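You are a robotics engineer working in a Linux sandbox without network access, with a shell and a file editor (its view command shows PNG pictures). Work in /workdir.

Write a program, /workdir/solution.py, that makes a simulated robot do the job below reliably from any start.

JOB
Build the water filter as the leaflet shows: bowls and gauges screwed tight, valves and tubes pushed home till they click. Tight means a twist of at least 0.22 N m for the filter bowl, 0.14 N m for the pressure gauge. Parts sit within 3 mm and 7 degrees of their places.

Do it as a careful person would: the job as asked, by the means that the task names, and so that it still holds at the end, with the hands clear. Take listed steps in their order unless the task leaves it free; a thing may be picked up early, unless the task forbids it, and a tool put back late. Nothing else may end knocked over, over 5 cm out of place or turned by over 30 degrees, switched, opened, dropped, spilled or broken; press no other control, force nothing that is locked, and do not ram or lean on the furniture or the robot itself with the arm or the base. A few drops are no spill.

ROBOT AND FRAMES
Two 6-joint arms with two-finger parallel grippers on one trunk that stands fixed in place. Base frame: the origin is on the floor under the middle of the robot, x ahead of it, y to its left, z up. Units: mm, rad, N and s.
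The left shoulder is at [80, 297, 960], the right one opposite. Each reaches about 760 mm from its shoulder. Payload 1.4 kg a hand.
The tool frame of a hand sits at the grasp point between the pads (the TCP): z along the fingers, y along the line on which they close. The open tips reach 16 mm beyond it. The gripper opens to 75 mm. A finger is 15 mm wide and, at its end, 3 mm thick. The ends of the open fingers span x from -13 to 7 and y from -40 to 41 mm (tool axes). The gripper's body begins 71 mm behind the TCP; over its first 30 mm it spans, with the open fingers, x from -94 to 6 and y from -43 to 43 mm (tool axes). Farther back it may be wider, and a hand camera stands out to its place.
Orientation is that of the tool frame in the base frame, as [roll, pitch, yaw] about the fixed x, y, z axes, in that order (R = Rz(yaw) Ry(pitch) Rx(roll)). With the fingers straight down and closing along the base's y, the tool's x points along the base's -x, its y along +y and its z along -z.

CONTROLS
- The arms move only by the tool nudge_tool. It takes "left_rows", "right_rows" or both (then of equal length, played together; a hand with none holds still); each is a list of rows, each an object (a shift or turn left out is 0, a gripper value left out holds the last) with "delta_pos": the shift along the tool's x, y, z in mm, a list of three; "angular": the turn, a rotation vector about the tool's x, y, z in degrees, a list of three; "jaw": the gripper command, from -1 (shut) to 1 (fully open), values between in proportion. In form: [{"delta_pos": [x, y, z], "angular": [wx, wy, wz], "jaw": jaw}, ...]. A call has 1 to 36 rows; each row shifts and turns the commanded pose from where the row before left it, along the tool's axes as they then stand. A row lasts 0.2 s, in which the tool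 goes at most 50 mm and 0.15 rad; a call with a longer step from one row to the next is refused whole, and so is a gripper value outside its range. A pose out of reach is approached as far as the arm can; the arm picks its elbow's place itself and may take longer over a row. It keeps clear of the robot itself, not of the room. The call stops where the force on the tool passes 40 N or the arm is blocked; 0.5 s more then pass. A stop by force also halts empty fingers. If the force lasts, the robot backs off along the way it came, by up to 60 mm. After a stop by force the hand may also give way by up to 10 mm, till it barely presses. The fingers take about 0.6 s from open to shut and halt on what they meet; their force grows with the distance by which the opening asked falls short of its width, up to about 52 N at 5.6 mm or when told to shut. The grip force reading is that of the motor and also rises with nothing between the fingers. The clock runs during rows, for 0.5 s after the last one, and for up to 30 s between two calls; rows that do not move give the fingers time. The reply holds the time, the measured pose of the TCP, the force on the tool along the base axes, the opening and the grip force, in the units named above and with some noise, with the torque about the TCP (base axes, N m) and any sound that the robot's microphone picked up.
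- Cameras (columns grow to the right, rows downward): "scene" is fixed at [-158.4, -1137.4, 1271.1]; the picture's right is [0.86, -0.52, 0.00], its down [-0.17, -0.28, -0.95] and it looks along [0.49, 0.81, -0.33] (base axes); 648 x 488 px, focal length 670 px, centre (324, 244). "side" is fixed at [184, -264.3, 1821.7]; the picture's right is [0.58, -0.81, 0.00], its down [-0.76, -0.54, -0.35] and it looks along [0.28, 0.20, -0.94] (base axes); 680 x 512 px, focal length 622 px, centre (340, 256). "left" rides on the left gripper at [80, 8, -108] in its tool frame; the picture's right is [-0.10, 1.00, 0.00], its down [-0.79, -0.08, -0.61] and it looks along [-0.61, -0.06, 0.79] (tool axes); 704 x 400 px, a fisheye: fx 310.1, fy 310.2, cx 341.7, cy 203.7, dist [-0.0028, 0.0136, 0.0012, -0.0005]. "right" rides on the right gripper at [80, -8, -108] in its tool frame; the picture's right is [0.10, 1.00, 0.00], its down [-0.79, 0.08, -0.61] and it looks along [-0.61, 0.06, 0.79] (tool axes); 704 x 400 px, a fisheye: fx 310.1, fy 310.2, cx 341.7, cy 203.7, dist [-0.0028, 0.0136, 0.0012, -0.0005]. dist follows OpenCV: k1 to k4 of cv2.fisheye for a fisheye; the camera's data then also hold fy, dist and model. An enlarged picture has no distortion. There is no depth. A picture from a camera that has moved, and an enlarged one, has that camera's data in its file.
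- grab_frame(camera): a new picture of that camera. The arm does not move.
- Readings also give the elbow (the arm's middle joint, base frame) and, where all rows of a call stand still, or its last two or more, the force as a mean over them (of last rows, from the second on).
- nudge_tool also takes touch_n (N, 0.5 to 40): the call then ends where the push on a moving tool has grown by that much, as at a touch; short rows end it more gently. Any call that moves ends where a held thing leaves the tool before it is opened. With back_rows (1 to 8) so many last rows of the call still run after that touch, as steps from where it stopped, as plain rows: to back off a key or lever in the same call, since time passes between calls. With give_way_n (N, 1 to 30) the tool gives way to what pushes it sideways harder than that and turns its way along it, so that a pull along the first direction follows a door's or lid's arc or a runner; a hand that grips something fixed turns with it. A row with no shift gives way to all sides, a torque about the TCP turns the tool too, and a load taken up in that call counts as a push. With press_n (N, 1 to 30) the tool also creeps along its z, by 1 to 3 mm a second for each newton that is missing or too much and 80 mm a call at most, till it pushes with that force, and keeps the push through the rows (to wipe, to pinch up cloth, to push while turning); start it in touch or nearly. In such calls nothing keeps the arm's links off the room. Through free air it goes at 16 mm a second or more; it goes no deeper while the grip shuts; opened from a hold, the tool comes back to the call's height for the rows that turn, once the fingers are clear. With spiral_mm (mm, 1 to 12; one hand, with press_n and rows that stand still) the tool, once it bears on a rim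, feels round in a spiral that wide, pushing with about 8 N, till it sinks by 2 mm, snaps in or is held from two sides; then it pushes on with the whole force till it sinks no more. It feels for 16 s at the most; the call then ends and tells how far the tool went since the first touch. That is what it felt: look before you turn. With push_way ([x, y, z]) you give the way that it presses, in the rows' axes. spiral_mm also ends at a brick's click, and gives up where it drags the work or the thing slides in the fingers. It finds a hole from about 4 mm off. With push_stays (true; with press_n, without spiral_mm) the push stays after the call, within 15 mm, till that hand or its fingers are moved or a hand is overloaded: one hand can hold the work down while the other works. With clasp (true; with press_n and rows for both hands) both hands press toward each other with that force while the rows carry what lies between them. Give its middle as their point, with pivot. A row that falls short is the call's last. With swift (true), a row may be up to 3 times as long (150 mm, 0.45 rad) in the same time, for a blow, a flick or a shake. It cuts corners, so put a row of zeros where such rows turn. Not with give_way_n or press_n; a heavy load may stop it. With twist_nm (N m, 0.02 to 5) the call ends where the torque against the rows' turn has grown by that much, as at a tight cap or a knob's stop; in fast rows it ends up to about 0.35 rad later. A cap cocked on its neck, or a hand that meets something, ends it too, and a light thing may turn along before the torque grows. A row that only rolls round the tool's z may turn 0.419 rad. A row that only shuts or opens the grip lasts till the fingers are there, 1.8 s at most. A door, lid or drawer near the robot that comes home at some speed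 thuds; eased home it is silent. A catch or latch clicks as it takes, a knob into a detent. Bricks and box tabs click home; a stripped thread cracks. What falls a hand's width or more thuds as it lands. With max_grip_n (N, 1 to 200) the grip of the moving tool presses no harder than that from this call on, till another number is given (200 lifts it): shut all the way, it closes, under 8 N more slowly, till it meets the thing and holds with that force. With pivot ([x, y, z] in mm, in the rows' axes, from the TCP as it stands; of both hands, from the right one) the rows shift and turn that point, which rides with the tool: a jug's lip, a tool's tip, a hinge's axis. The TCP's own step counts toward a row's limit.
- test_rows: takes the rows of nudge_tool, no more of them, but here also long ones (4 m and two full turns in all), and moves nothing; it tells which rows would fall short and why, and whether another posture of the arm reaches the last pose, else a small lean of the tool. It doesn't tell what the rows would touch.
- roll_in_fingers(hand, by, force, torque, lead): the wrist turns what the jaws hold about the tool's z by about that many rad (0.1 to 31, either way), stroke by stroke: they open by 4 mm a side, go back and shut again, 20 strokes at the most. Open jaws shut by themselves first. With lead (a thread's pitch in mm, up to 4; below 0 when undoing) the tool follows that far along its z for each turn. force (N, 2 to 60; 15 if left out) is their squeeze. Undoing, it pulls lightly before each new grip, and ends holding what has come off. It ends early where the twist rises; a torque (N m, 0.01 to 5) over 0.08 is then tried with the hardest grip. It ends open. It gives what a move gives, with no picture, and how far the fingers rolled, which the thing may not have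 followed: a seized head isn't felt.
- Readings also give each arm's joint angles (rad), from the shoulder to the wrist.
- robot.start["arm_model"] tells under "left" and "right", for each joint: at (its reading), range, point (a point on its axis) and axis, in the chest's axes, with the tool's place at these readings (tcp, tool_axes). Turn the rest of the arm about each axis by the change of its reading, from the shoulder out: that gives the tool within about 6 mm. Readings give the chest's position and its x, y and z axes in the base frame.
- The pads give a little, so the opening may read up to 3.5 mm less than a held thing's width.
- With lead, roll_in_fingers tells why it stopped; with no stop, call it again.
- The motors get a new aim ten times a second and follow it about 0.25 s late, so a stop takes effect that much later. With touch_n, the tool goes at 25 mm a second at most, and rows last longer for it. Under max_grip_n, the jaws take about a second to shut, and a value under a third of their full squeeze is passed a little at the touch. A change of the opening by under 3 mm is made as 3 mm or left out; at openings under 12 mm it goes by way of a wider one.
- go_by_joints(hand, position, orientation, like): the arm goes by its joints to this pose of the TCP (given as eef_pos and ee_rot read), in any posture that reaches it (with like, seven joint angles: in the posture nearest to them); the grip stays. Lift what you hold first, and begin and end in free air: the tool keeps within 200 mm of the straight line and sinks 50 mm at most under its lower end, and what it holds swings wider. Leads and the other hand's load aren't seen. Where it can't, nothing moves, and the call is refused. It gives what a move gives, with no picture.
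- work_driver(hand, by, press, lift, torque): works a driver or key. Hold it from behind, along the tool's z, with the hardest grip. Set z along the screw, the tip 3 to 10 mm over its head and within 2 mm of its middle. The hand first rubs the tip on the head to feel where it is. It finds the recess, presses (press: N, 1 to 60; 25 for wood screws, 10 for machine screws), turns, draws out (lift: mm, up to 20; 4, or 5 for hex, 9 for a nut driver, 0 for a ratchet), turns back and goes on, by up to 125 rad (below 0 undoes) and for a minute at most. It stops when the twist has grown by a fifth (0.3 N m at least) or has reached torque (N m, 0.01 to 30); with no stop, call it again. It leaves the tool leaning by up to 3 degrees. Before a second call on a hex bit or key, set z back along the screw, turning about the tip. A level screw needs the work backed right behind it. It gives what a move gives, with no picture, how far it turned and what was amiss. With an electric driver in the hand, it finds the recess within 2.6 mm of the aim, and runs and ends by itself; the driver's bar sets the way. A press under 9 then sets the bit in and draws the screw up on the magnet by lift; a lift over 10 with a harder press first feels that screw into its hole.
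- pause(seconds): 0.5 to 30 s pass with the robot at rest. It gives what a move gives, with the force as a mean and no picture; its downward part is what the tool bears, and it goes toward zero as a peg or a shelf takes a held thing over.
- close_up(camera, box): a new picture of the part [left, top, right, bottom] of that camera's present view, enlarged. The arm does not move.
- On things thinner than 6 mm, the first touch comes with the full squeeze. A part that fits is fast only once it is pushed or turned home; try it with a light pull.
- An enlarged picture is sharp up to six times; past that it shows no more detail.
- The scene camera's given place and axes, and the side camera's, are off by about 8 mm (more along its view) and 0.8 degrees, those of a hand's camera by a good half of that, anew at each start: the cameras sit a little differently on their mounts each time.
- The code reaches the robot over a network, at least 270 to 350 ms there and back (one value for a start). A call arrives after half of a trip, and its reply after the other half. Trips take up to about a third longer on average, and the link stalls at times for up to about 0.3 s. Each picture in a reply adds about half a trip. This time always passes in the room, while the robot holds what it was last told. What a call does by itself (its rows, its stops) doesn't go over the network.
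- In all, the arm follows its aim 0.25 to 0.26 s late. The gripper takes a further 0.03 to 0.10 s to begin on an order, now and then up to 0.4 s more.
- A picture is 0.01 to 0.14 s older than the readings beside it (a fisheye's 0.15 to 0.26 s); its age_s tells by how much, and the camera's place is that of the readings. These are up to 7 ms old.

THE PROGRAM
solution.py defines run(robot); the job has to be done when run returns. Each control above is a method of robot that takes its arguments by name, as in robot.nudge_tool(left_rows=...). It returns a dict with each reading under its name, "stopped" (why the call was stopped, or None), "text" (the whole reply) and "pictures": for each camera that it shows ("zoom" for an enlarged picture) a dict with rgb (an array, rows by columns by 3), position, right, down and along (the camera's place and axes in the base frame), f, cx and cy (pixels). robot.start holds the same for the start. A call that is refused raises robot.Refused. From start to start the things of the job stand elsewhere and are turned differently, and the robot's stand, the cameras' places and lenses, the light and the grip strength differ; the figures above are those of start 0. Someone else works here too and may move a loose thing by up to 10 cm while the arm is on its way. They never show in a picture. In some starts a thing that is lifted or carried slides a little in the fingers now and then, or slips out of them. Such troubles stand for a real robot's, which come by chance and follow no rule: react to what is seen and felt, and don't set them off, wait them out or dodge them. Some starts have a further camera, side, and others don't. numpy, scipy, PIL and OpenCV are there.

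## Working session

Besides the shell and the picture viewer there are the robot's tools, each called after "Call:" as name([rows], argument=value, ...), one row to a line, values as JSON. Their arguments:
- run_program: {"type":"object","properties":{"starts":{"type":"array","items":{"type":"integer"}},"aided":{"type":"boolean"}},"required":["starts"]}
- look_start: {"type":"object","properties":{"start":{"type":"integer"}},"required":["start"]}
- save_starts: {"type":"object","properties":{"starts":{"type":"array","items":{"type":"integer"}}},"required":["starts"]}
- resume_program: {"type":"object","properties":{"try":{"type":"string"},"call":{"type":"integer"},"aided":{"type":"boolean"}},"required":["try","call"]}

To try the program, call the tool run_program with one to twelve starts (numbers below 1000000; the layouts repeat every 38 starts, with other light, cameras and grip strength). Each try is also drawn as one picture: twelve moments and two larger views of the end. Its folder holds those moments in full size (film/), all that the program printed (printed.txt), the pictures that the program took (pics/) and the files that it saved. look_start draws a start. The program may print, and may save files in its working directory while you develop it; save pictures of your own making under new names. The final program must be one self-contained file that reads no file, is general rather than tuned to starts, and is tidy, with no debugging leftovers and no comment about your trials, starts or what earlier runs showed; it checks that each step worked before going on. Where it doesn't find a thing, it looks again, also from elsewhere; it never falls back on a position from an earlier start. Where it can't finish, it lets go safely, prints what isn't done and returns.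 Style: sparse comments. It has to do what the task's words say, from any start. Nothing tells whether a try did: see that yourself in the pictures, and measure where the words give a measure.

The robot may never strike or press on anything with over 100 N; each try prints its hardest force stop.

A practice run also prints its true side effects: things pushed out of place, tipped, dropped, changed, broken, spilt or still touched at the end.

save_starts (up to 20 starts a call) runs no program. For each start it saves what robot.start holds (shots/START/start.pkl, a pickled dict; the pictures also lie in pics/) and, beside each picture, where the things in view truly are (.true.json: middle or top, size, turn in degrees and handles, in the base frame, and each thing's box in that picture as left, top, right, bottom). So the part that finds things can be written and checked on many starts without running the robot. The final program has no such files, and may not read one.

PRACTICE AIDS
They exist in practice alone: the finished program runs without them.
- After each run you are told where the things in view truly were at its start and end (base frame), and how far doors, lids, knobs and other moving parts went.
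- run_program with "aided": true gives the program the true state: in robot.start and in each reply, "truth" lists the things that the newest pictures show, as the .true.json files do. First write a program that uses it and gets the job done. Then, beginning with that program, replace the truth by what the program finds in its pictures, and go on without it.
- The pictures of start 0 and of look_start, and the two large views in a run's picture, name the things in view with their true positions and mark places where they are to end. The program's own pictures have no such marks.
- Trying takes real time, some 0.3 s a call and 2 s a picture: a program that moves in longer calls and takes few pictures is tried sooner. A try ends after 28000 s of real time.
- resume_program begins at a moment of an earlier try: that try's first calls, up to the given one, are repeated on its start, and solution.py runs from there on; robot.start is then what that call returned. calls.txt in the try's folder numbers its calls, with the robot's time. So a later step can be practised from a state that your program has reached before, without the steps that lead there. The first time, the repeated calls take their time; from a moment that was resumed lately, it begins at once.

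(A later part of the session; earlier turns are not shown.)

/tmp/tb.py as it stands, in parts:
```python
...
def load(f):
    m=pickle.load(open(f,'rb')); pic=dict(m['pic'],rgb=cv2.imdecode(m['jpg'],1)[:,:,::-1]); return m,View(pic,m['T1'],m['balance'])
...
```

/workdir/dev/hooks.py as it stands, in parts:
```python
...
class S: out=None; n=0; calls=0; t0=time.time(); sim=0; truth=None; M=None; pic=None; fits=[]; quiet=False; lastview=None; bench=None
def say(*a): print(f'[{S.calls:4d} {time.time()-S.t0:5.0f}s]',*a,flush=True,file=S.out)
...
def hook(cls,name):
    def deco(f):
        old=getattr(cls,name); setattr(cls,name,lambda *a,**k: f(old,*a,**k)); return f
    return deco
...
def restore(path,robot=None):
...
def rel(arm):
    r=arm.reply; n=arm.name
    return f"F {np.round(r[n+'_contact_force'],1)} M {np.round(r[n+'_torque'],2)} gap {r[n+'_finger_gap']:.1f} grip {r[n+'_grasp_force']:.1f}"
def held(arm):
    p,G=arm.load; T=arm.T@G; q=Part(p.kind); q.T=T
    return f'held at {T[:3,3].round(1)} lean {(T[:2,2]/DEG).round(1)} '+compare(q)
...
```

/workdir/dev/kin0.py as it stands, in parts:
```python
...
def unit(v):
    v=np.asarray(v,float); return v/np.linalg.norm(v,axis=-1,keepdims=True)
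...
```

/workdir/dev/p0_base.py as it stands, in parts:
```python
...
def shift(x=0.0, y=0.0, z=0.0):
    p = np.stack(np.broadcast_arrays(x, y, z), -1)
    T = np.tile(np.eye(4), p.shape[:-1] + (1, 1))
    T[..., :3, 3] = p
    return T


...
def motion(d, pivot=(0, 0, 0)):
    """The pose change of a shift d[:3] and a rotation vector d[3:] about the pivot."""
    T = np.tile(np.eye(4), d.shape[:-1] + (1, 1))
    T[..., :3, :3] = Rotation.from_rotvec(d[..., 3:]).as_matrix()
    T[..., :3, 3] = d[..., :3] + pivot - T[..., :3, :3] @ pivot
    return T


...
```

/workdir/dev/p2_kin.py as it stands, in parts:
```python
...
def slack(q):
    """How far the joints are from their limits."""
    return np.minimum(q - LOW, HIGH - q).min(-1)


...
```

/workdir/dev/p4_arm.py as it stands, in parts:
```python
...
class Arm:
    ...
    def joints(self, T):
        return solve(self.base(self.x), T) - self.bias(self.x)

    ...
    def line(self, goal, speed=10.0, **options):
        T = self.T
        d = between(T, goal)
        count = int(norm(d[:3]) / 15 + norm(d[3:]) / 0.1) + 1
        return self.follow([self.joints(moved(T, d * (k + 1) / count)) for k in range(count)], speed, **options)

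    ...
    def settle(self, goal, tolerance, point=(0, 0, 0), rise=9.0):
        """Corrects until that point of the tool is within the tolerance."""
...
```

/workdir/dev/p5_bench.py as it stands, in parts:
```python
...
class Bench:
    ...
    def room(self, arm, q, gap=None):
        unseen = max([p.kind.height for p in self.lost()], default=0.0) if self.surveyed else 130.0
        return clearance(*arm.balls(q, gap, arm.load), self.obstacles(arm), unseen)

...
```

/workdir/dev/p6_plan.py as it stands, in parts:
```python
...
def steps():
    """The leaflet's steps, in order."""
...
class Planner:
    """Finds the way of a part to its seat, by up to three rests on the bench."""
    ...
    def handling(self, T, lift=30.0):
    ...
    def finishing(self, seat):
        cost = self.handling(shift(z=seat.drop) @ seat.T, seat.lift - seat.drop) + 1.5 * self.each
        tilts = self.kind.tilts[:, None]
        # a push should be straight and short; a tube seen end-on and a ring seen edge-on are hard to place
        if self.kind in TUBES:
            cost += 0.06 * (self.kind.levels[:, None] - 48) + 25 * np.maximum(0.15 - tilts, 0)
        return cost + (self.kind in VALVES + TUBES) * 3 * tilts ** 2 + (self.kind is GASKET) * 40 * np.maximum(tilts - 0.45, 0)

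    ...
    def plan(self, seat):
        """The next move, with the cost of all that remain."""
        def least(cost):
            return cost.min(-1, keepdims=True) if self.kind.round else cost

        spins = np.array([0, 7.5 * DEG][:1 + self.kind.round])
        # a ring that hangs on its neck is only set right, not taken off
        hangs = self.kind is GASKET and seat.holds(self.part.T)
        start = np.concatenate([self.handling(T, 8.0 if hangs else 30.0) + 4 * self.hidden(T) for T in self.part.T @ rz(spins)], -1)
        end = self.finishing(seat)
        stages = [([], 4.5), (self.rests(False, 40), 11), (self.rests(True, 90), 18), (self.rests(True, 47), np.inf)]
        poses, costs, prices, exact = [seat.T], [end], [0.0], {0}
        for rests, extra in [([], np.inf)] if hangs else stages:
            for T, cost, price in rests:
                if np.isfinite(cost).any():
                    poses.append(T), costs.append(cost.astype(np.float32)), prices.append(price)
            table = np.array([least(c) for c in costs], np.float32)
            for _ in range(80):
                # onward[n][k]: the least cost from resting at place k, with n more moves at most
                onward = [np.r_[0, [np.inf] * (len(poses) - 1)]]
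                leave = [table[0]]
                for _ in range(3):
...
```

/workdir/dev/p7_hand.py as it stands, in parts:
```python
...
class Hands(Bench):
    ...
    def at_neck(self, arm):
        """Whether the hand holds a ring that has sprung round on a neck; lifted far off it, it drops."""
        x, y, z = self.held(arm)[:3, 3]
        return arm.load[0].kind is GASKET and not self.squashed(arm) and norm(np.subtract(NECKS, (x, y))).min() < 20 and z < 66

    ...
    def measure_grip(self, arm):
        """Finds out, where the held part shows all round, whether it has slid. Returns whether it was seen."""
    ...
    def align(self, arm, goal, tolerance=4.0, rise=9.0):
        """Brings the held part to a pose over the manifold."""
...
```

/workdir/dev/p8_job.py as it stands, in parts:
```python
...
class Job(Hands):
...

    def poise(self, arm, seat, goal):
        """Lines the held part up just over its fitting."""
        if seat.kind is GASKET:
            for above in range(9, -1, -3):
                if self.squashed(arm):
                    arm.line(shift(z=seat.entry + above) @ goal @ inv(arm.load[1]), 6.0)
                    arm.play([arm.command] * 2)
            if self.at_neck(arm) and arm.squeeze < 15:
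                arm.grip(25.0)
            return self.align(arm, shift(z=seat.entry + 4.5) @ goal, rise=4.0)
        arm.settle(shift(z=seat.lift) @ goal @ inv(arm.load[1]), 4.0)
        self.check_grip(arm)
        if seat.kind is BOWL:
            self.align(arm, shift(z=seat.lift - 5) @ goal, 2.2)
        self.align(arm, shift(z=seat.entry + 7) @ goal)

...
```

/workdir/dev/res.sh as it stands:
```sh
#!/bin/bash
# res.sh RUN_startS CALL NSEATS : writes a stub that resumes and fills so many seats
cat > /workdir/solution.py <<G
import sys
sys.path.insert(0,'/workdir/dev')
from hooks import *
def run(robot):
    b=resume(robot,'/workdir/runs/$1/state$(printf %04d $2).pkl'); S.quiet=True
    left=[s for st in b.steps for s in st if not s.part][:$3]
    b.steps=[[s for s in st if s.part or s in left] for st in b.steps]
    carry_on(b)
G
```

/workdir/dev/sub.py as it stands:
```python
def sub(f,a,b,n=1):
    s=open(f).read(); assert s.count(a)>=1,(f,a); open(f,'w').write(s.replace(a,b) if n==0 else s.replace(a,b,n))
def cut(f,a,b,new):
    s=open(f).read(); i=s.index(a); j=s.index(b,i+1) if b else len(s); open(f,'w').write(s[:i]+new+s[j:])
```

```bash
cd /workdir; cut -c1-220 runs/075_start92/log.txt | tail -70; ls runs/075_start92
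```

```text
[  36    75s]    see gasket True (array([-148.7,   88.4,   14.8]), 'err [ 1.3  0.4 -0.2] yaw -103/-90.0 tilt 0.1/0')
[  37    77s]    see gasket True (array([-148.8,  -88.1,   15. ]), 'err [ 1.2 -0.1 -0. ] yaw 44/-90.0 tilt 0.1/0')
[  38    79s]    see gasket True (array([-148.9,    0.3,   15. ]), 'err [1.1 0.3 0. ] yaw 84/-90.0 tilt 0.1/0')
[  39    85s]    see inlet valve True (array([ 77.2, 323.8,   8.8]), 'err [ 2.7 -0.4  1.9] yaw -109/161.0 tilt 89.8/90')
[  40    90s]    see polishing cartridge True (array([-106. ,  189.6,   44.7]), 'err [-2.  -0.4  2.7] yaw -29/-78.0 tilt 0.2/0')
[  41    93s]    see carbon cartridge True (array([-40.2, 240.6,  43.5]), 'err [-3.2 -1.4  1.5] yaw -78/-56.0 tilt 0.2/0')
[  42    94s]    see sediment cartridge True (array([-196. ,  339.5,   43.2]), 'err [-1.  -1.5  1.2] yaw 8/48.0 tilt 0.3/0')
[  43    97s]    see gauge True (array([-64.8, 442.5,  14.4]), 'err [ 0.2  0.5 -1.1] yaw 9/37.0 tilt 0.4/0')
[  44   100s]    see gauge True (array([-88.6, 350.4,  14.7]), 'err [ 0.4  0.4 -0.8] yaw 18/42.0 tilt 0.8/0')
[  52   121s]    see bowl True (array([-157.6, -252.5,   27.7]), 'err [-0.6 -1.6  0.7] yaw 91/91.0 tilt 89.7/91')
[  53   123s]    see bowl True (array([ 179.8, -304.1,   26.8]), 'err [-2.1  0.8 -0.2] yaw -175/-174.0 tilt 89.8/91')
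[  54   125s]    see bowl True (array([ -26.7, -280. ,   26.6]), 'err [ 0.6 -0.9 -0.4] yaw -75/-75.0 tilt 91.6/91')
[  55   128s]    see outlet valve True (array([ -72.5, -477.9,    9.1]), 'err [ 1.6 -4.6  2.1] yaw 21/111.0 tilt 90.1/90')
[  56   130s]    see inlet tube True (array([ -73.2, -365.7,   41.5]), 'err [-0.2 -0.7  0.5] yaw 40/-90.0 tilt 0.4/0')
[  57   132s]    see outlet tube True (array([ -17.5, -365.4,   41.5]), 'err [-0.5 -0.4  0.5] yaw 51/-90.0 tilt 0.3/0')
[  57   132s] surveyed; lost []
[  57   133s] plan gasket at [-149.   88.   15.] c15.4 left h3 t40 270 seat 0.8s
[  60   141s]    see gasket True (array([-149.7,   -0.7,   14.9]), 'err [ 0.3 -0.7 -0.1] yaw 53/-90.0 tilt 0.1/0')
[  60   141s]    see polishing cartridge True (array([-105.4,  189.4,   44.7]), 'err [-1.4 -0.6  2.7] yaw 78/-78.0 tilt 0.3/0')
[  60   141s]    see gasket True (array([-149.7,   87.7,   14.7]), 'err [ 0.3 -0.3 -0.3] yaw -65/-90.0 tilt 0.1/0')
[  60   143s] plan gasket at [-150.   88.   15.] c15.2 left h3 t40 270 seat 1.4s
[  62   148s]    see gasket True (array([-151.8,   85.1,   14.6]), 'err [-1.8 -2.9 -0.4] yaw 53/-90.0 tilt 0.4/0')
[  63   149s]    see gasket True (array([-151.8,   85. ,   14.6]), 'err [-1.8 -3.  -0.4] yaw 50/-90.0 tilt 0.4/0')
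[  68   159s]    grip F [-1.3  0.4  3.4] M [0.07 0.04 0.06] gap 32.6 grip 4.1
[  74   173s]    grip F [-8.7  5.7  0.5] M [ 0.02 -0.01 -0.04] gap 55.0 grip 21.0
[  75   174s]    see_held 0.9007633587786259 held at [10.5 80.6 59.3] lean [-0.7 -0.2] err [ 2.5 -0.4 -1.7] yaw -167/-14.0 tilt 0.8/1
[  76   178s]    peck [ 0.4  0.1  3.4  0.5 -0.7  0.1] el 0.94 F [-1.2 -0.3  5.2] M [ 0.01  0.04 -0.07] gap 55.0 grip 21.1
[  78   181s]    see_held 0.9117647058823529 held at [ 9.3 79.3 45.1] lean [-8.   1.8] err [ 1.9 -0.6 -0.9] yaw 167/-15.0 tilt 8.2/8
[  80   185s]    see_held 0.9696969696969697 held at [ 5.8 80.8 48.4] lean [-7.6  1.5] err [ 1.4 -0.2  0.4] yaw 169/-15.0 tilt 7.8/8
[  86   197s] TROUBLE Trouble the hand is held back
[  98   214s] check gasket False [ -6.9   3.4  12.5 -15.2 -25.7  -0. ] TRUE [ 0. 85. 46.] yaw -17.0 tilt 30 want [ 8.5 80.  33. ]
[  98   215s] TROUBLE Trouble no gasket can be taken
[ 100   217s] plan gasket at [-150.   -1.   15.] c14.6 right h3 t35 82 seat 0.6s
[ 103   226s]    see gasket True (array([-149.4,  -86.9,   14.8]), 'err [ 0.6  1.1 -0.2] yaw 43/-90.0 tilt 0.2/0')
[ 103   226s]    see gasket True (array([-149.7,    0.8,   15.1]), 'err [0.3 0.8 0.1] yaw -48/-90.0 tilt 0.1/0')
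[ 103   226s] plan gasket at [-150.    1.   15.] c14.3 right h3 t35 90 seat 0.7s
[ 105   230s]    see gasket True (array([-149.7,    1.1,   14.8]), 'err [ 0.3  1.1 -0.2] yaw -37/-90.0 tilt 0.4/0')
[ 106   232s]    see gasket True (array([-149.7,    1.2,   14.8]), 'err [ 0.3  1.2 -0.2] yaw -35/-90.0 tilt 0.4/0')
[ 111   241s]    grip F [3.7 0.8 1.8] M [-0.01  0.04  0.06] gap 31.7 grip 4.4
[ 117   254s]    grip F [3.6 2.  1.4] M [-0.02  0.04  0.04] gap 55.0 grip 21.3
[ 118   256s]    see_held 0.9747899159663865 held at [ 8.7  0.2 56.1] lean [-0.5  0. ] err [ 0.7  0.2 -0.9] yaw 174/-165.0 tilt 0.5/1
[ 119   259s]    peck [ 1.2  0.3  2.3 -0.1 -0.3 -0.3] el 0.68 F [-2.5 -1.1  2.4] M [-0.05  0.09  0.08] gap 55.0 grip 20.5
[ 121   262s]    see_held 1.0 held at [ 9.9  0.6 43.5] lean [-0.3  0.1] err [ 0.9  0.6 -0.5] yaw 154/-165.0 tilt 0.3/1
[ 121   262s] entered gasket 8 calls
[ 122   264s]    lower to 7.0 got [ 1.2  0.8 10.6] F [-1.8  1.3  2.7] M [-0.06  0.04  0.01] gap 55.0 grip 20.8
[ 126   269s] check gasket True [0. 0. 0. 0. 0. 0.] TRUE [ 9.  0. 33.] yaw -166.0 tilt 0 want [ 8.5  0.  33. ]
[ 126   270s] plan gasket at [-149.  -87.   15.] c10.1 right h3 t30 98 seat 0.5s
[ 128   274s]    see bowl True (array([-157.3, -251.8,   27.6]), 'err [-0.3 -0.8  0.6] yaw 91/91.0 tilt 89.6/91')
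[ 128   274s]    see gasket True (array([-150.3,  -88.2,   14.7]), 'err [-0.3 -0.2 -0.3] yaw 26/-90.0 tilt 0.1/0')
[ 128   275s] plan gasket at [-150.  -88.   15.] c10.2 right h3 t30 98 seat 0.8s
[ 130   280s]    see gasket True (array([-149.2,  -87.7,   14.3]), 'err [ 0.8  0.3 -0.7] yaw -42/-90.0 tilt 0.2/0')
[ 131   281s]    see gasket True (array([-149.3,  -87.8,   14.3]), 'err [ 0.7  0.2 -0.7] yaw -44/-90.0 tilt 0.3/0')
[ 136   289s]    grip F [-1.6  0.   0.5] M [ 0.01  0.05 -0.02] gap 32.3 grip 4.3
[ 142   305s]    grip F [-6.2 -1.9  0.9] M [-0.03  0.01  0.05] gap 54.7 grip 21.0
[ 143   306s]    see_held 0.9925373134328358 held at [ 11.1 -79.8  58. ] lean [-0.8  0.3] err [ 0.1  0.3 -1. ] yaw 161/-174.0 tilt 0.8/1
[ 144   310s]    peck [ 1.8  0.3  4.2 -0.3 -0.5 -0.1] el 0.74 F [-1.4 -0.2  6.9] M [0.   0.09 0.09] gap 54.7 grip 20.8
[ 146   313s]    see_held 0.9393939393939394 held at [ 10.3 -79.7  44.9] lean [7.4 1.3] err [ 0.7  0.3 -1.1] yaw 10/-174.0 tilt 7.5/7
[ 148   317s]    see_held 0.979381443298969 held at [  9.2 -79.9  47.9] lean [7.6 1.3] err [ 0.6  0.1 -1.1] yaw 10/-174.0 tilt 7.8/7
[ 150   322s]    see_held 0.9152542372881356 held at [  9.4 -79.3  52.3] lean [ 0.7 -0.2] err [ 0.4 -0.3 -0.7] yaw -12/-174.0 tilt 0.8/1
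[ 151   325s]    peck [ 1.4  0.7  4.7  0.2 -0.2 -0.1] el 1.15 F [-3.9 -1.2  2. ] M [0.04 0.05 0.03] gap 54.7 grip 21.3
[ 153   328s]    see_held 0.9489795918367347 held at [  9.9 -79.3  45.1] lean [-0.1 -0.3] err [ 0.9  0.7 -0.9] yaw -116/-174.0 tilt 0.3/0
[ 153   328s] entered gasket 15 calls
[ 154   330s]    lower to 7.0 got [ 1.2  0.6 10.9] F [-5.  -1.4  1.5] M [-0.01  0.05  0.01] gap 54.7 grip 21.1
[ 158   335s] check gasket True [0. 0. 0. 0. 0. 0.] TRUE [  8. -80.  33.] yaw -174.0 tilt 0 want [  8.5 -80.   33. ]
[ 167   351s] check gasket False [ -6.2   3.3  12.2 -15.2 -25.8   0. ] TRUE [ 0. 85. 46.] yaw -17.0 tilt 30 want [ 8.5 80.  33. ]
[ 167   352s] TROUBLE Trouble no gasket can be taken
[ 176   365s] check gasket False [ -6.7   2.9  12.4 -15.5 -25.8  -0. ] TRUE [ 0. 85. 46.] yaw -17.0 tilt 30 want [ 8.5 80.  33. ]
[ 176   366s] ABORT
[ 176   366s] TROUBLE Abort 
calls.txt
film
film.png
log.txt
pics
printed.txt
rec
solution.py
state0057.pkl
state0070.pkl
state0086.pkl
state0091.pkl
state0098.pkl
state0100.pkl
state0113.pkl
state0126.pkl
state0138.pkl
state0158.pkl
state0167.pkl
state0169.pkl
state0176.pkl
trace.txt
```

View /workdir/runs/075_start92/film.png

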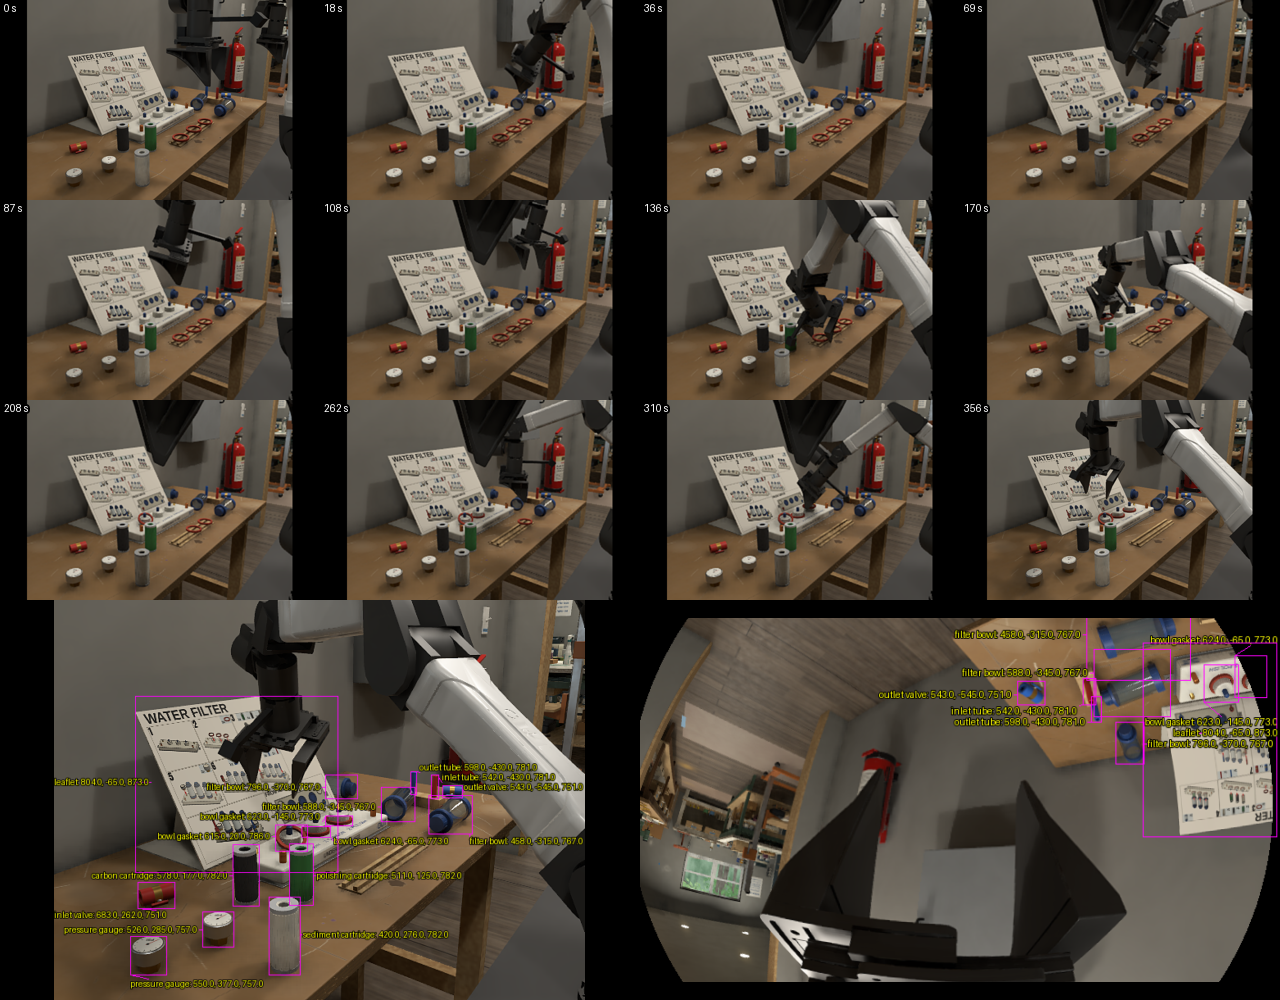

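```bash
cd /workdir; awk '$1>=68 && $1<=92' runs/075_start92/trace.txt | cut -c1-330
```

```text
68 l grip<take<place 2 at [-149.4   90.9   22.3] moved [-0.  -0.1 -0.  -0.  -0.  -0. ] short [ 1.  -0.1 -0.3  0.1 -0.1  0.3] F [-1.3  0.4  3.4] M [0.07 0.04 0.06] gap 32.6 grip 4.1 room 0.9 q [-0.47  0.85  1.59  0.31 -0.61 -1.01]
69 l follow<line<lift 7 at [-152.1   91.4   48.9] moved [-2.6  0.5 26.6  0.2  0.4 -0.1] short [ 1.6  0.3  3.6 -0.1 -0.   0.1] F [ 2.8  0.  -3.3] M [-0.08 -0.03 -0.05] gap 32.6 grip 4.4 room 9.4 q [-0.47  0.79  1.58  0.39 -0.61 -1.01]
70 l follow<travel<bring 24 at [  2.3  83.  102.6] moved [154.3  -8.4  53.7   0.6   0.   74.5] short [-1.2  1.7 -2.9  0.3  0.3  1. ] F [-9.5  6.3  0.2] M [-0.04 -0.12 -0.04] gap 32.6 grip 4.1 room 24.8 q [-0.51  1.07  0.86  0.5   0.16  0.15]
71 l follow<line<poise 9 at [ 4.5 83.9 69.6] moved [  2.2   0.9 -33.    0.1  -0.6   0.6] short [ 0.3 -0.  -1.2  0.1 -0.2  0.6] F [-9.1  5.9  0.5] M [ 0.02  0.   -0.03] gap 54.4 grip 9.1 room 5.1 q [-0.51  1.11  0.92  0.39  0.17  0.16]
72 l poise<enter<fit_gasket 2 at [ 4.5 83.7 69.6] moved [ 0.  -0.2 -0.   0.   0.   0. ] short [ 1.   0.5 -1.  -0.  -0.3  0.6] F [-4.4  2.2  1.2] M [ 0.02  0.04 -0.05] gap 55.4 grip 9.4 room 5.5 q [-0.51  1.11  0.92  0.39  0.17  0.16]
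73 l grip<poise<enter 1 at [ 4.8 83.7 69.5] moved [ 0.3 -0.  -0.1  0.   0.   0. ] short [ 0.6  0.3 -0.8 -0.1 -0.3  0.5] F [-10.5   6.    0.6] M [-0.02 -0.01 -0.06] gap 55.0 grip 20.9 room 5.3 q [-0.51  1.11  0.92  0.39  0.17  0.16]
74 l grip<poise<enter 2 at [ 4.9 83.7 69.2] moved [ 0.1  0.  -0.3 -0.  -0.1  0. ] short [ 1.   0.2 -0.2 -0.1 -0.2  0.5] F [-8.7  5.7  0.5] M [ 0.02 -0.01 -0.04] gap 55.0 grip 21.0 room 5.1 q [-0.51  1.11  0.92  0.39  0.17  0.16]
76 l hop<enter<fit_gasket 11 at [ 3.5 81.9 54.1] moved [  0.2  -0.2 -11.8   0.   -0.6   0.3] short [ 1.3  0.4 -3.9 -0.2  0.2  0.2] F [-1.2 -0.3  5.2] M [ 0.01  0.04 -0.07] gap 55.0 grip 21.1 room 5.9 q [-0.51  1.13  0.94  0.35  0.18  0.16]
77 l relax<enter<fit_gasket 2 at [ 3.6 80.5 55.3] moved [ 0.2 -1.5  1.2 -0.  -0.1 -0.1] short [-0.2  1.5 -1.3  0.   0.2  0.1] F [-8.3  5.1  0.4] M [-0.07 -0.06  0.02] gap 55.0 grip 20.5 room 5.9 q [-0.51  1.13  0.94  0.35  0.18  0.16]
79 l follow<line<enter 5 at [ 1.3 81.8 58. ] moved [-2.5  0.9  2.9  0.3  0.6 -0.1] short [ 1.2 -0.1  5.2 -0.1 -0.2  0.1] F [-0.9  1.5 -3. ] M [-0.06 -0.02 -0.01] gap 55.0 grip 20.7 room 6.6 q [-0.52  1.12  0.93  0.37  0.18  0.16]
81 l follow<line<settle 14 at [-2.6 82.3 65.9] moved [-3.9  0.5  7.8  1.5  7.5 -0.1] short [ 2.3 -2.8 -2.7 -0.1  0.7  0.1] F [ 2.7 -1.9  1. ] M [-0.02 -0.05  0.  ] gap 55.0 grip 20.3 room 6.8 q [-0.5   1.29  0.51  0.75  0.14  0.18]
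82 l follow<line<settle 8 at [-2.3 84.2 62.9] moved [ 0.2  1.9 -3.   0.2  0.2  0.2] short [ 3.4 -1.4 -0.6  0.1  0.4 -0. ] F [ 4.5 -2.3  0.7] M [ 0.   -0.03  0.02] gap 55.0 grip 20.3 room 5.5 q [-0.5   1.3   0.51  0.75  0.14  0.17]
83 l follow<line<settle 8 at [-2.  84.8 62.9] moved [ 0.3  0.5  0.  -0.  -0.   0. ] short [ 3.1 -2.1 -0.6  0.   0.4 -0. ] F [-6.   3.5 -0.3] M [-0.02 -0.05  0.01] gap 55.0 grip 20.7 room 4.9 q [-0.5   1.3   0.51  0.75  0.14  0.17]
84 l follow<line<settle 8 at [-1.4 84.5 64.6] moved [ 0.7 -0.3  1.7  0.   0.1  0.1] short [ 2.4 -1.8 -2.3 -0.   0.4 -0.1] F [ 1.6 -1.2  0.8] M [-0.07 -0.02 -0.01] gap 55.0 grip 20.1 room 5.0 q [-0.5   1.31  0.47  0.78  0.14  0.18]
85 l hop<settle<align 7 at [-4.5 86.6 59. ] moved [-9.   5.3 -8.9  0.5  0.9  0. ] short [ 7.3 -5.1  2.9 -0.4 -0.3 -0.1] F [ 8.  -4.6  1.7] M [-0.01  0.07 -0.03] gap 55.0 grip 20.6 room 3.5 q [-0.5   1.28  0.56  0.73  0.14  0.18]
86 l relax<ease<settle 2 at [-4.6 86.8 59.1] moved [-0.1  0.3  0.1 -0.  -0.  -0. ] short [ 0.1 -0.2 -0.1  0.1  0.   0. ] F [10.9 -6.1 -0.2] M [0.01 0.04 0.02] gap 55.0 grip 21.4 room 3.3 q [-0.5   1.27  0.57  0.72  0.14  0.18]
87 l relax<let_go<withdraw 2 at [-5.  87.  59.1] moved [-0.4  0.1  0.  -0.   0.   0. ] short [ 0.7  0.4 -0.  -0.   0.  -0. ] F [-5.2  3.1 -1. ] M [-0.07 -0.02 -0.03] gap 55.0 grip 20.4 room 3.3 q [-0.5   1.27  0.58  0.71  0.14  0.18]
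88 l relax<let_go<withdraw 2 at [-3.1 85.9 64.3] moved [ 1.9 -1.1  5.2 -0.2 -0.4 -0. ] short [-1.8  1.2 -4.4  0.1  0.3  0. ] F [-10.8   5.2   0. ] M [-0.05 -0.07 -0.04] gap 69.1 grip 0.0 room 11.1 q [-0.5   1.27  0.56  0.73  0.14  0.18]
89 l follow<line<let_go 9 at [-28.8  95.4  99.2] moved [-25.7   9.5  34.9   0.1   0.5   0.1] short [ 3.7 -2.2  6.6 -0.4 -1.1  0.6] F [11.  -4.8 -0.8] M [ 0.04  0.1  -0.05] gap 69.1 grip 0.1 room 25.0 q [-0.51  1.05  0.86  0.67  0.14  0.18]
90 l relax<back_off<withdraw 2 at [-30.5  95.3  97.1] moved [-1.7 -0.1 -2.2  0.2  0.2 -0.1] short [ 1.7  0.1  2.2 -0.2 -0.2  0.1] F [ 9.6 -5.5 -0.5] M [-0.03  0.07  0.  ] gap 69.1 grip 0.1 room 25.0 q [-0.51  1.05  0.86  0.66  0.14  0.18]
91 r relax<back_off<withdraw 2 at [-390.  -405.1  374.1] moved [-1.1  0.3 -0.9  0.2  0.3  0.2] short [ 1.1 -0.3  0.9 -0.2 -0.3 -0.2] F [-0.9  0.4 -1.9] M [ 0.01 -0.01 -0.02] gap 74.9 grip 0.1 room 25.0 q [-0.75 -0.3   1.6   1.36  0.01  0.  ]
```

```bash
cd /workdir; cat dev/p2_kin.py; cat dev/dv.py; cat dev/pl11.py | head -30
```

```text
# ---------------------------------------------------------------- arm geometry

UPPER, FORE, BEND, WRIST, SHOULDER = 264.0, 252.3, 0.2403, 74.0, 20.0
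TOOL = np.array([44.0, 0, 166.4])
# the elbow stays bent: a nearly straight arm aims badly
LOW = np.array([-1.75, -1.5, 0.56, -1.536, -1.53, -2.059])
HIGH = np.array([1.75, 2.0, 3.0, 1.536, 1.53, 2.059])
AXES = np.array([Z, Y, Y, Y, -X, -Z])
MASSES = [(1, 1.47, (0, 0, 130)), (2, 0.98, (0, 0, 125)), (3, 0.47, (-40, 0, 60)), (4, 0.37, (0, 0, 35)), (5, 0.7, (0, 0, 80))]


def chain(base, q):
    """The six joint frames and the tool frame."""
    q = np.moveaxis(np.asarray(q, float), -1, 0)
    links = [rz(q[0]), shift(SHOULDER) @ ry(q[1]), shift(z=UPPER) @ ry(q[2] - BEND), shift(z=FORE) @ ry(q[3] + BEND),
             shift(z=WRIST) @ rx(-q[4]), rz(-q[5]), shift(*TOOL)]
    return list(itertools.accumulate(links, np.matmul, initial=base))[1:]


def solve(base, T):
    """Joint angles for tool poses; out of reach, those of the stretched arm."""
    T = inv(base) @ T
    w = T[..., :3, 3] - T[..., :3, :3] @ TOOL
    q0 = np.arctan2(w[..., 1], w[..., 0])
    R = rz(-q0) @ T
    pitch = np.arctan2(R[..., 0, 2], R[..., 2, 2]) % (2 * np.pi)
    r, z = norm(w[..., :2]) - SHOULDER - WRIST * np.sin(pitch), w[..., 2] - WRIST * np.cos(pitch)
    elbow = np.arccos(np.clip((r * r + z * z - UPPER ** 2 - FORE ** 2) / (2 * UPPER * FORE), -1, 1))
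    q1 = np.arctan2(r, z) - np.arctan2(FORE * np.sin(elbow), UPPER + FORE * np.cos(elbow))
    return np.stack([q0, q1, elbow + BEND, pitch - q1 - elbow - BEND, np.arcsin(np.clip(R[..., 1, 2], -1, 1)),
                     np.arctan2(-R[..., 1, 0], R[..., 1, 1])], -1)


def slack(q):
    """How far the joints are from their limits."""
    return np.minimum(q - LOW, HIGH - q).min(-1)


def weight_torques(frames):
    return np.array([sum(9.81e-3 * m * np.cross(apply(frames[k], c) - F[:3, 3], -Z) @ F[:3, :3] @ AXES[j]
                         for k, m, c in MASSES if k >= j) for j, F in enumerate(frames[:6])])


def aim(heading, tilt, spin=0.0):
    """A tool orientation: fingers down, then tilted toward the heading with the camera underneath."""
    return rz(heading) @ ry(np.pi - tilt) @ rz(spin)


def camera_mount(side):
    along = unit([-80, -8 * side, 104])
    right = unit(np.array([-0.0985 * side, 1, 0]) - along * (along @ [-0.0985 * side, 1, 0]))
    T = shift(80, 8 * side, -108)
    T[:3, :3] = np.c_[right, np.cross(along, right), along]
    return T


import glob, os, pickle, sys, time
_here=os.path.dirname(os.path.abspath(__file__))
for _f in sorted(glob.glob(_here+'/p[0-9]*.py')):
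    exec(compile(open(_f).read(),_f,'exec'))
sys.path.insert(0,_here+'/..')
from mont import montage
np.set_printoptions(suppress=True,precision=2,linewidth=170)
def camT(p):
    T=np.eye(4); T[:3,:3]=Rotation.from_matrix(np.array([p['right'],p['down'],p['along']]).T).as_matrix(); T[:3,3]=p['position']; return T
def draw(view,bodies,others=(),im=None,label=None):
    im=np.clip(view.rgb[:,:,::-1],0,255).astype(np.uint8).copy() if im is None else im
    P,s,a,b=view.edges(bodies,others)
    if len(P):
        off,like,n=view.offsets(P,s,a,b,3)
        for uv,o,l in zip(view.pixel(P),off,like):
            cv2.circle(im,tuple(int(x) for x in np.round(uv*16)),20,(0,255,0) if abs(o)<1.5 and l>0.35 else (255,0,255),-1,cv2.LINE_AA,4)
    if label is not None: cv2.putText(im,str(label),(5,25),0,0.8,(0,255,255),2)
    return im
from pl1 import *
import multiprocessing,hooks
hooks.S.out=open('/dev/null','w')
def one(a):
    n,x,y=a
    b=layout(n); out=''
    for q in b.parts:
        if q.kind is not GASKET: q.T=shift(0,2000)
    c=next(q for q in b.parts if q.kind in CARTRIDGES); c.T=shift(x,y)
    for seat in steps()[0]:
        p=min((p for p in b.parts if p.kind is GASKET and not p.fitted),key=lambda p:norm(p.centre-seat.T[:3,3]))
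        try:
            m=Planner(b,p).plan(seat); T=p.T@rz(m.heading)@GASKET.grasps[m.grip,0]
            room=min(clearance(*m.arm.balls(m.arm.joints(T@shift(z=-k)),69),[c],-99) for k in (0,12,24))
            out+=f' c{m.cost:2.0f}{m.arm.name[0]} t{GASKET.tilts[m.grip]/DEG:2.0f} {m.heading/DEG:3.0f} r{room:4.1f}{" " if m.last else "*"}|'
        except Trouble: out+=' XXXXXXXXXXXXXXXXXXX|'
        p.T=seat.T; p.fitted=True
    return f'L{n} {b.M[:2]} {x} {y:4d} '+out
with multiprocessing.Pool(2) as P:
    for l in P.map(one,[(n,x,y) for n in (0,6) for x in (-86,-214) for y in (-110,-88,-66,-44,-22,0,22,44,66,88,110)]): print(l)
```

```bash
cd /workdir; mkdir -p bak/dev_k; cp dev/p?_*.py dev/hooks.py bak/dev_k/; cat > /tmp/h1.py <<'E'
import sys; sys.path.insert(0,'/workdir/dev')
from hooks import *
S.out=sys.stdout
b=restore('/workdir/runs/075_start92/state0167.pkl')
seat=b.steps[0][0]
p=next(p for p in b.parts if p.kind is GASKET and not p.fitted)
print(p.T)
P=Planner(b,p)
st=P.handling(p.T,8.0); end=P.finishing(seat)
for side in (0,1):
    for g in range(len(GASKET.tilts)):
        print(side,GASKET.levels[g],round(GASKET.tilts[g]/DEG),'start %.1f @%d'%(st[side,g].min(),15*st[side,g].argmin()),'end %.1f @%d'%(end[side,g].min(),15*end[side,g].argmin()))
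E
OMP_NUM_THREADS=1 python3 /tmp/h1.py
```

```text
[[ 0.9   0.06 -0.43  2.29]
 [ 0.06  0.97  0.25 83.31]
 [ 0.43 -0.25  0.87 42.24]
 [ 0.    0.    0.    1.  ]]
0 3.0 0 start inf @0 end inf @0
0 3.0 5 start 5.9 @345 end inf @0
0 3.0 10 start 5.6 @345 end inf @0
0 3.0 15 start 5.9 @345 end inf @0
0 3.0 20 start 5.9 @345 end inf @0
0 3.0 25 start 5.7 @345 end inf @0
0 3.0 30 start 14.1 @345 end inf @0
0 3.0 35 start inf @0 end inf @0
0 3.0 40 start inf @0 end 14.0 @345
0 3.0 45 start inf @0 end 17.4 @345
0 3.0 50 start inf @0 end 20.9 @345
0 11.0 10 start 0.6 @345 end inf @0
0 11.0 20 start 0.6 @345 end inf @0
0 11.0 30 start 1.3 @345 end inf @0
0 11.0 40 start inf @0 end 24.1 @345
0 11.0 50 start inf @0 end 30.8 @0
1 3.0 0 start inf @0 end inf @0
1 3.0 5 start inf @0 end inf @0
1 3.0 10 start inf @0 end inf @0
1 3.0 15 start inf @0 end inf @0
1 3.0 20 start inf @0 end inf @0
1 3.0 25 start inf @0 end inf @0
1 3.0 30 start inf @0 end inf @0
1 3.0 35 start inf @0 end inf @0
1 3.0 40 start inf @0 end inf @0
1 3.0 45 start inf @0 end 18.9 @30
1 3.0 50 start inf @0 end 20.9 @30
1 11.0 10 start inf @0 end inf @0
1 11.0 20 start inf @0 end inf @0
1 11.0 30 start 15.0 @15 end inf @0
1 11.0 40 start 11.4 @15 end inf @0
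1 11.0 50 start inf @0 end 30.8 @30
```

```bash
cd /workdir/dev; cat > /tmp/e1.py <<'E'
import sys; sys.path.insert(0,'/workdir/dev')
from sub import sub
sub('/workdir/dev/p6_plan.py',"""        # a ring that hangs on its neck is only set right, not taken off
""","""        # a ring that hangs on its neck is not taken off but set right, and can be turned in the fingers there
""")
sub('/workdir/dev/p6_plan.py',"""        end = self.finishing(seat)
""","""        end = self.finishing(seat)
        if hangs:
            change = sum(abs(np.subtract.outer(v, v)) for v in (60 * self.kind.tilts, self.kind.levels))
            end = (end[:, None] + change[..., None]).min(2)
""")
sub('/workdir/dev/p8_job.py',"""            return self.align(arm, shift(z=seat.entry + 4.5) @ goal, rise=4.0)
""","""            any(self.level_ring(arm, shift(z=seat.entry) @ goal) for _ in range(4))
            return self.align(arm, shift(z=seat.entry + 4.5) @ goal, rise=4.0)
""")
sub('/workdir/dev/p8_job.py',"""    def poise(self, arm, seat, goal):
""","""    def level_ring(self, arm, top):
        \"\"\"Whether the hand can hold its ring level over a neck. If not, the ring's low side is set on the neck to turn it in the fingers.\"\"\"
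        grasp, angles = inv(arm.load[1]), np.outer(np.arange(13) * 3 * DEG, [1, -1]).ravel()
        poses = motion(np.outer(angles, np.r_[0, 0, 0, (top @ grasp)[:3, 1]]), top[:3, 3]) @ top
        heights = 5 + 28 * abs(angles)
        q = arm.joints(shift(z=heights) @ poses @ grasp)
        best = np.argmax((slack(q) > 0.03 + 0.1 * (angles != 0)) & (self.room(arm, q) > -2))
        if best == 0 or not self.at_neck(arm):
            return True
        point, aside = arm.load[1][:3, 3], -7 * unit(poses[best, :2, 2])
        arm.settle(shift(z=heights[best]) @ poses[best] @ grasp, 4.0, point, 4.0)
        arm.hop(shift(*aside, -2) @ poses[best] @ grasp, point, (heights[best] + 2) * Z, free=False)
        arm.line(shift(z=7) @ arm.T, 5.0)
        self.measure_grip(arm)
        return False

    def poise(self, arm, seat, goal):
""")
E
python3 /tmp/e1.py; cat >> hooks.py <<'E'
@hook(Job,'level_ring')
def _(old,b,arm,top):
    r=old(b,arm,top)
    if not r: say('   ironed',held(arm) if arm.load else None,rel(arm))
    return r
E
cd ..; dev/res.sh 075_start92 167 1; sed -n 1,3p runs/075_start92/calls.txt | cut -c1-150
```

```text
1 3.1 s nudge_tool
2 6.0 s nudge_tool
3 6.3 s close_up
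```

Call:
resume_program(try="075_start92", call=167, aided=true)

```text
start 92: the program ran to its end; ended at 411 s after 36 calls; force stops 0; side effects: none; picture: runs/076_start92/film.png
truly, at the start (base frame, mm): bowl gasket middle [465.0, 23.0, 755.0], turned -90.0 degrees; sediment cartridge middle [420.0, 276.0, 782.0], turned 48.0 degrees; bowl gasket middle [465.0, -65.0, 755.0], turned -90.0 degrees; carbon cartridge middle [578.0, 177.0, 782.0], turned -56.0 degrees; bowl gasket middle [465.0, -153.0, 755.0], turned -90.0 degrees; polishing cartridge middle [511.0, 125.0, 782.0], turned -78.0 degrees; filter bowl middle [458.0, -315.0, 767.0], turned 91.0 degrees; filter bowl middle [796.0, -370.0, 767.0], turned -174.0 degrees; filter bowl middle [588.0, -345.0, 767.0], turned -75.0 degrees; pressure gauge middle [526.0, 285.0, 757.0], turned 42.0 degrees; inlet valve middle [683.0, 262.0, 751.0], turned 161.0 degrees; inlet tube middle [542.0, -430.0, 781.0], turned -90.0 degrees; pressure gauge middle [550.0, 377.0, 757.0], turned 37.0 degrees; outlet valve middle [543.0, -545.0, 751.0], turned 111.0 degrees; outlet tube middle [598.0, -430.0, 781.0], turned -90.0 degrees
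truly, at the end (base frame, mm): bowl gasket middle [624.0, 15.0, 773.0], turned -12.0 degrees; sediment cartridge middle [420.0, 276.0, 782.0], turned 48.0 degrees; bowl gasket middle [624.0, -65.0, 773.0], turned -166.0 degrees; carbon cartridge middle [578.0, 177.0, 782.0], turned -56.0 degrees; bowl gasket middle [623.0, -145.0, 773.0], turned -174.0 degrees; polishing cartridge middle [511.0, 125.0, 782.0], turned -78.0 degrees; filter bowl middle [458.0, -315.0, 767.0], turned 91.0 degrees; filter bowl middle [796.0, -370.0, 767.0], turned -174.0 degrees; filter bowl middle [588.0, -345.0, 767.0], turned -75.0 degrees; pressure gauge middle [526.0, 285.0, 757.0], turned 42.0 degrees; inlet valve middle [683.0, 262.0, 751.0], turned 161.0 degrees; inlet tube middle [542.0, -430.0, 781.0], turned -90.0 degrees; pressure gauge middle [550.0, 377.0, 757.0], turned 37.0 degrees; outlet valve middle [543.0, -545.0, 751.0], turned 111.0 degrees; outlet tube middle [598.0, -430.0, 781.0], turned -90.0 degrees
```

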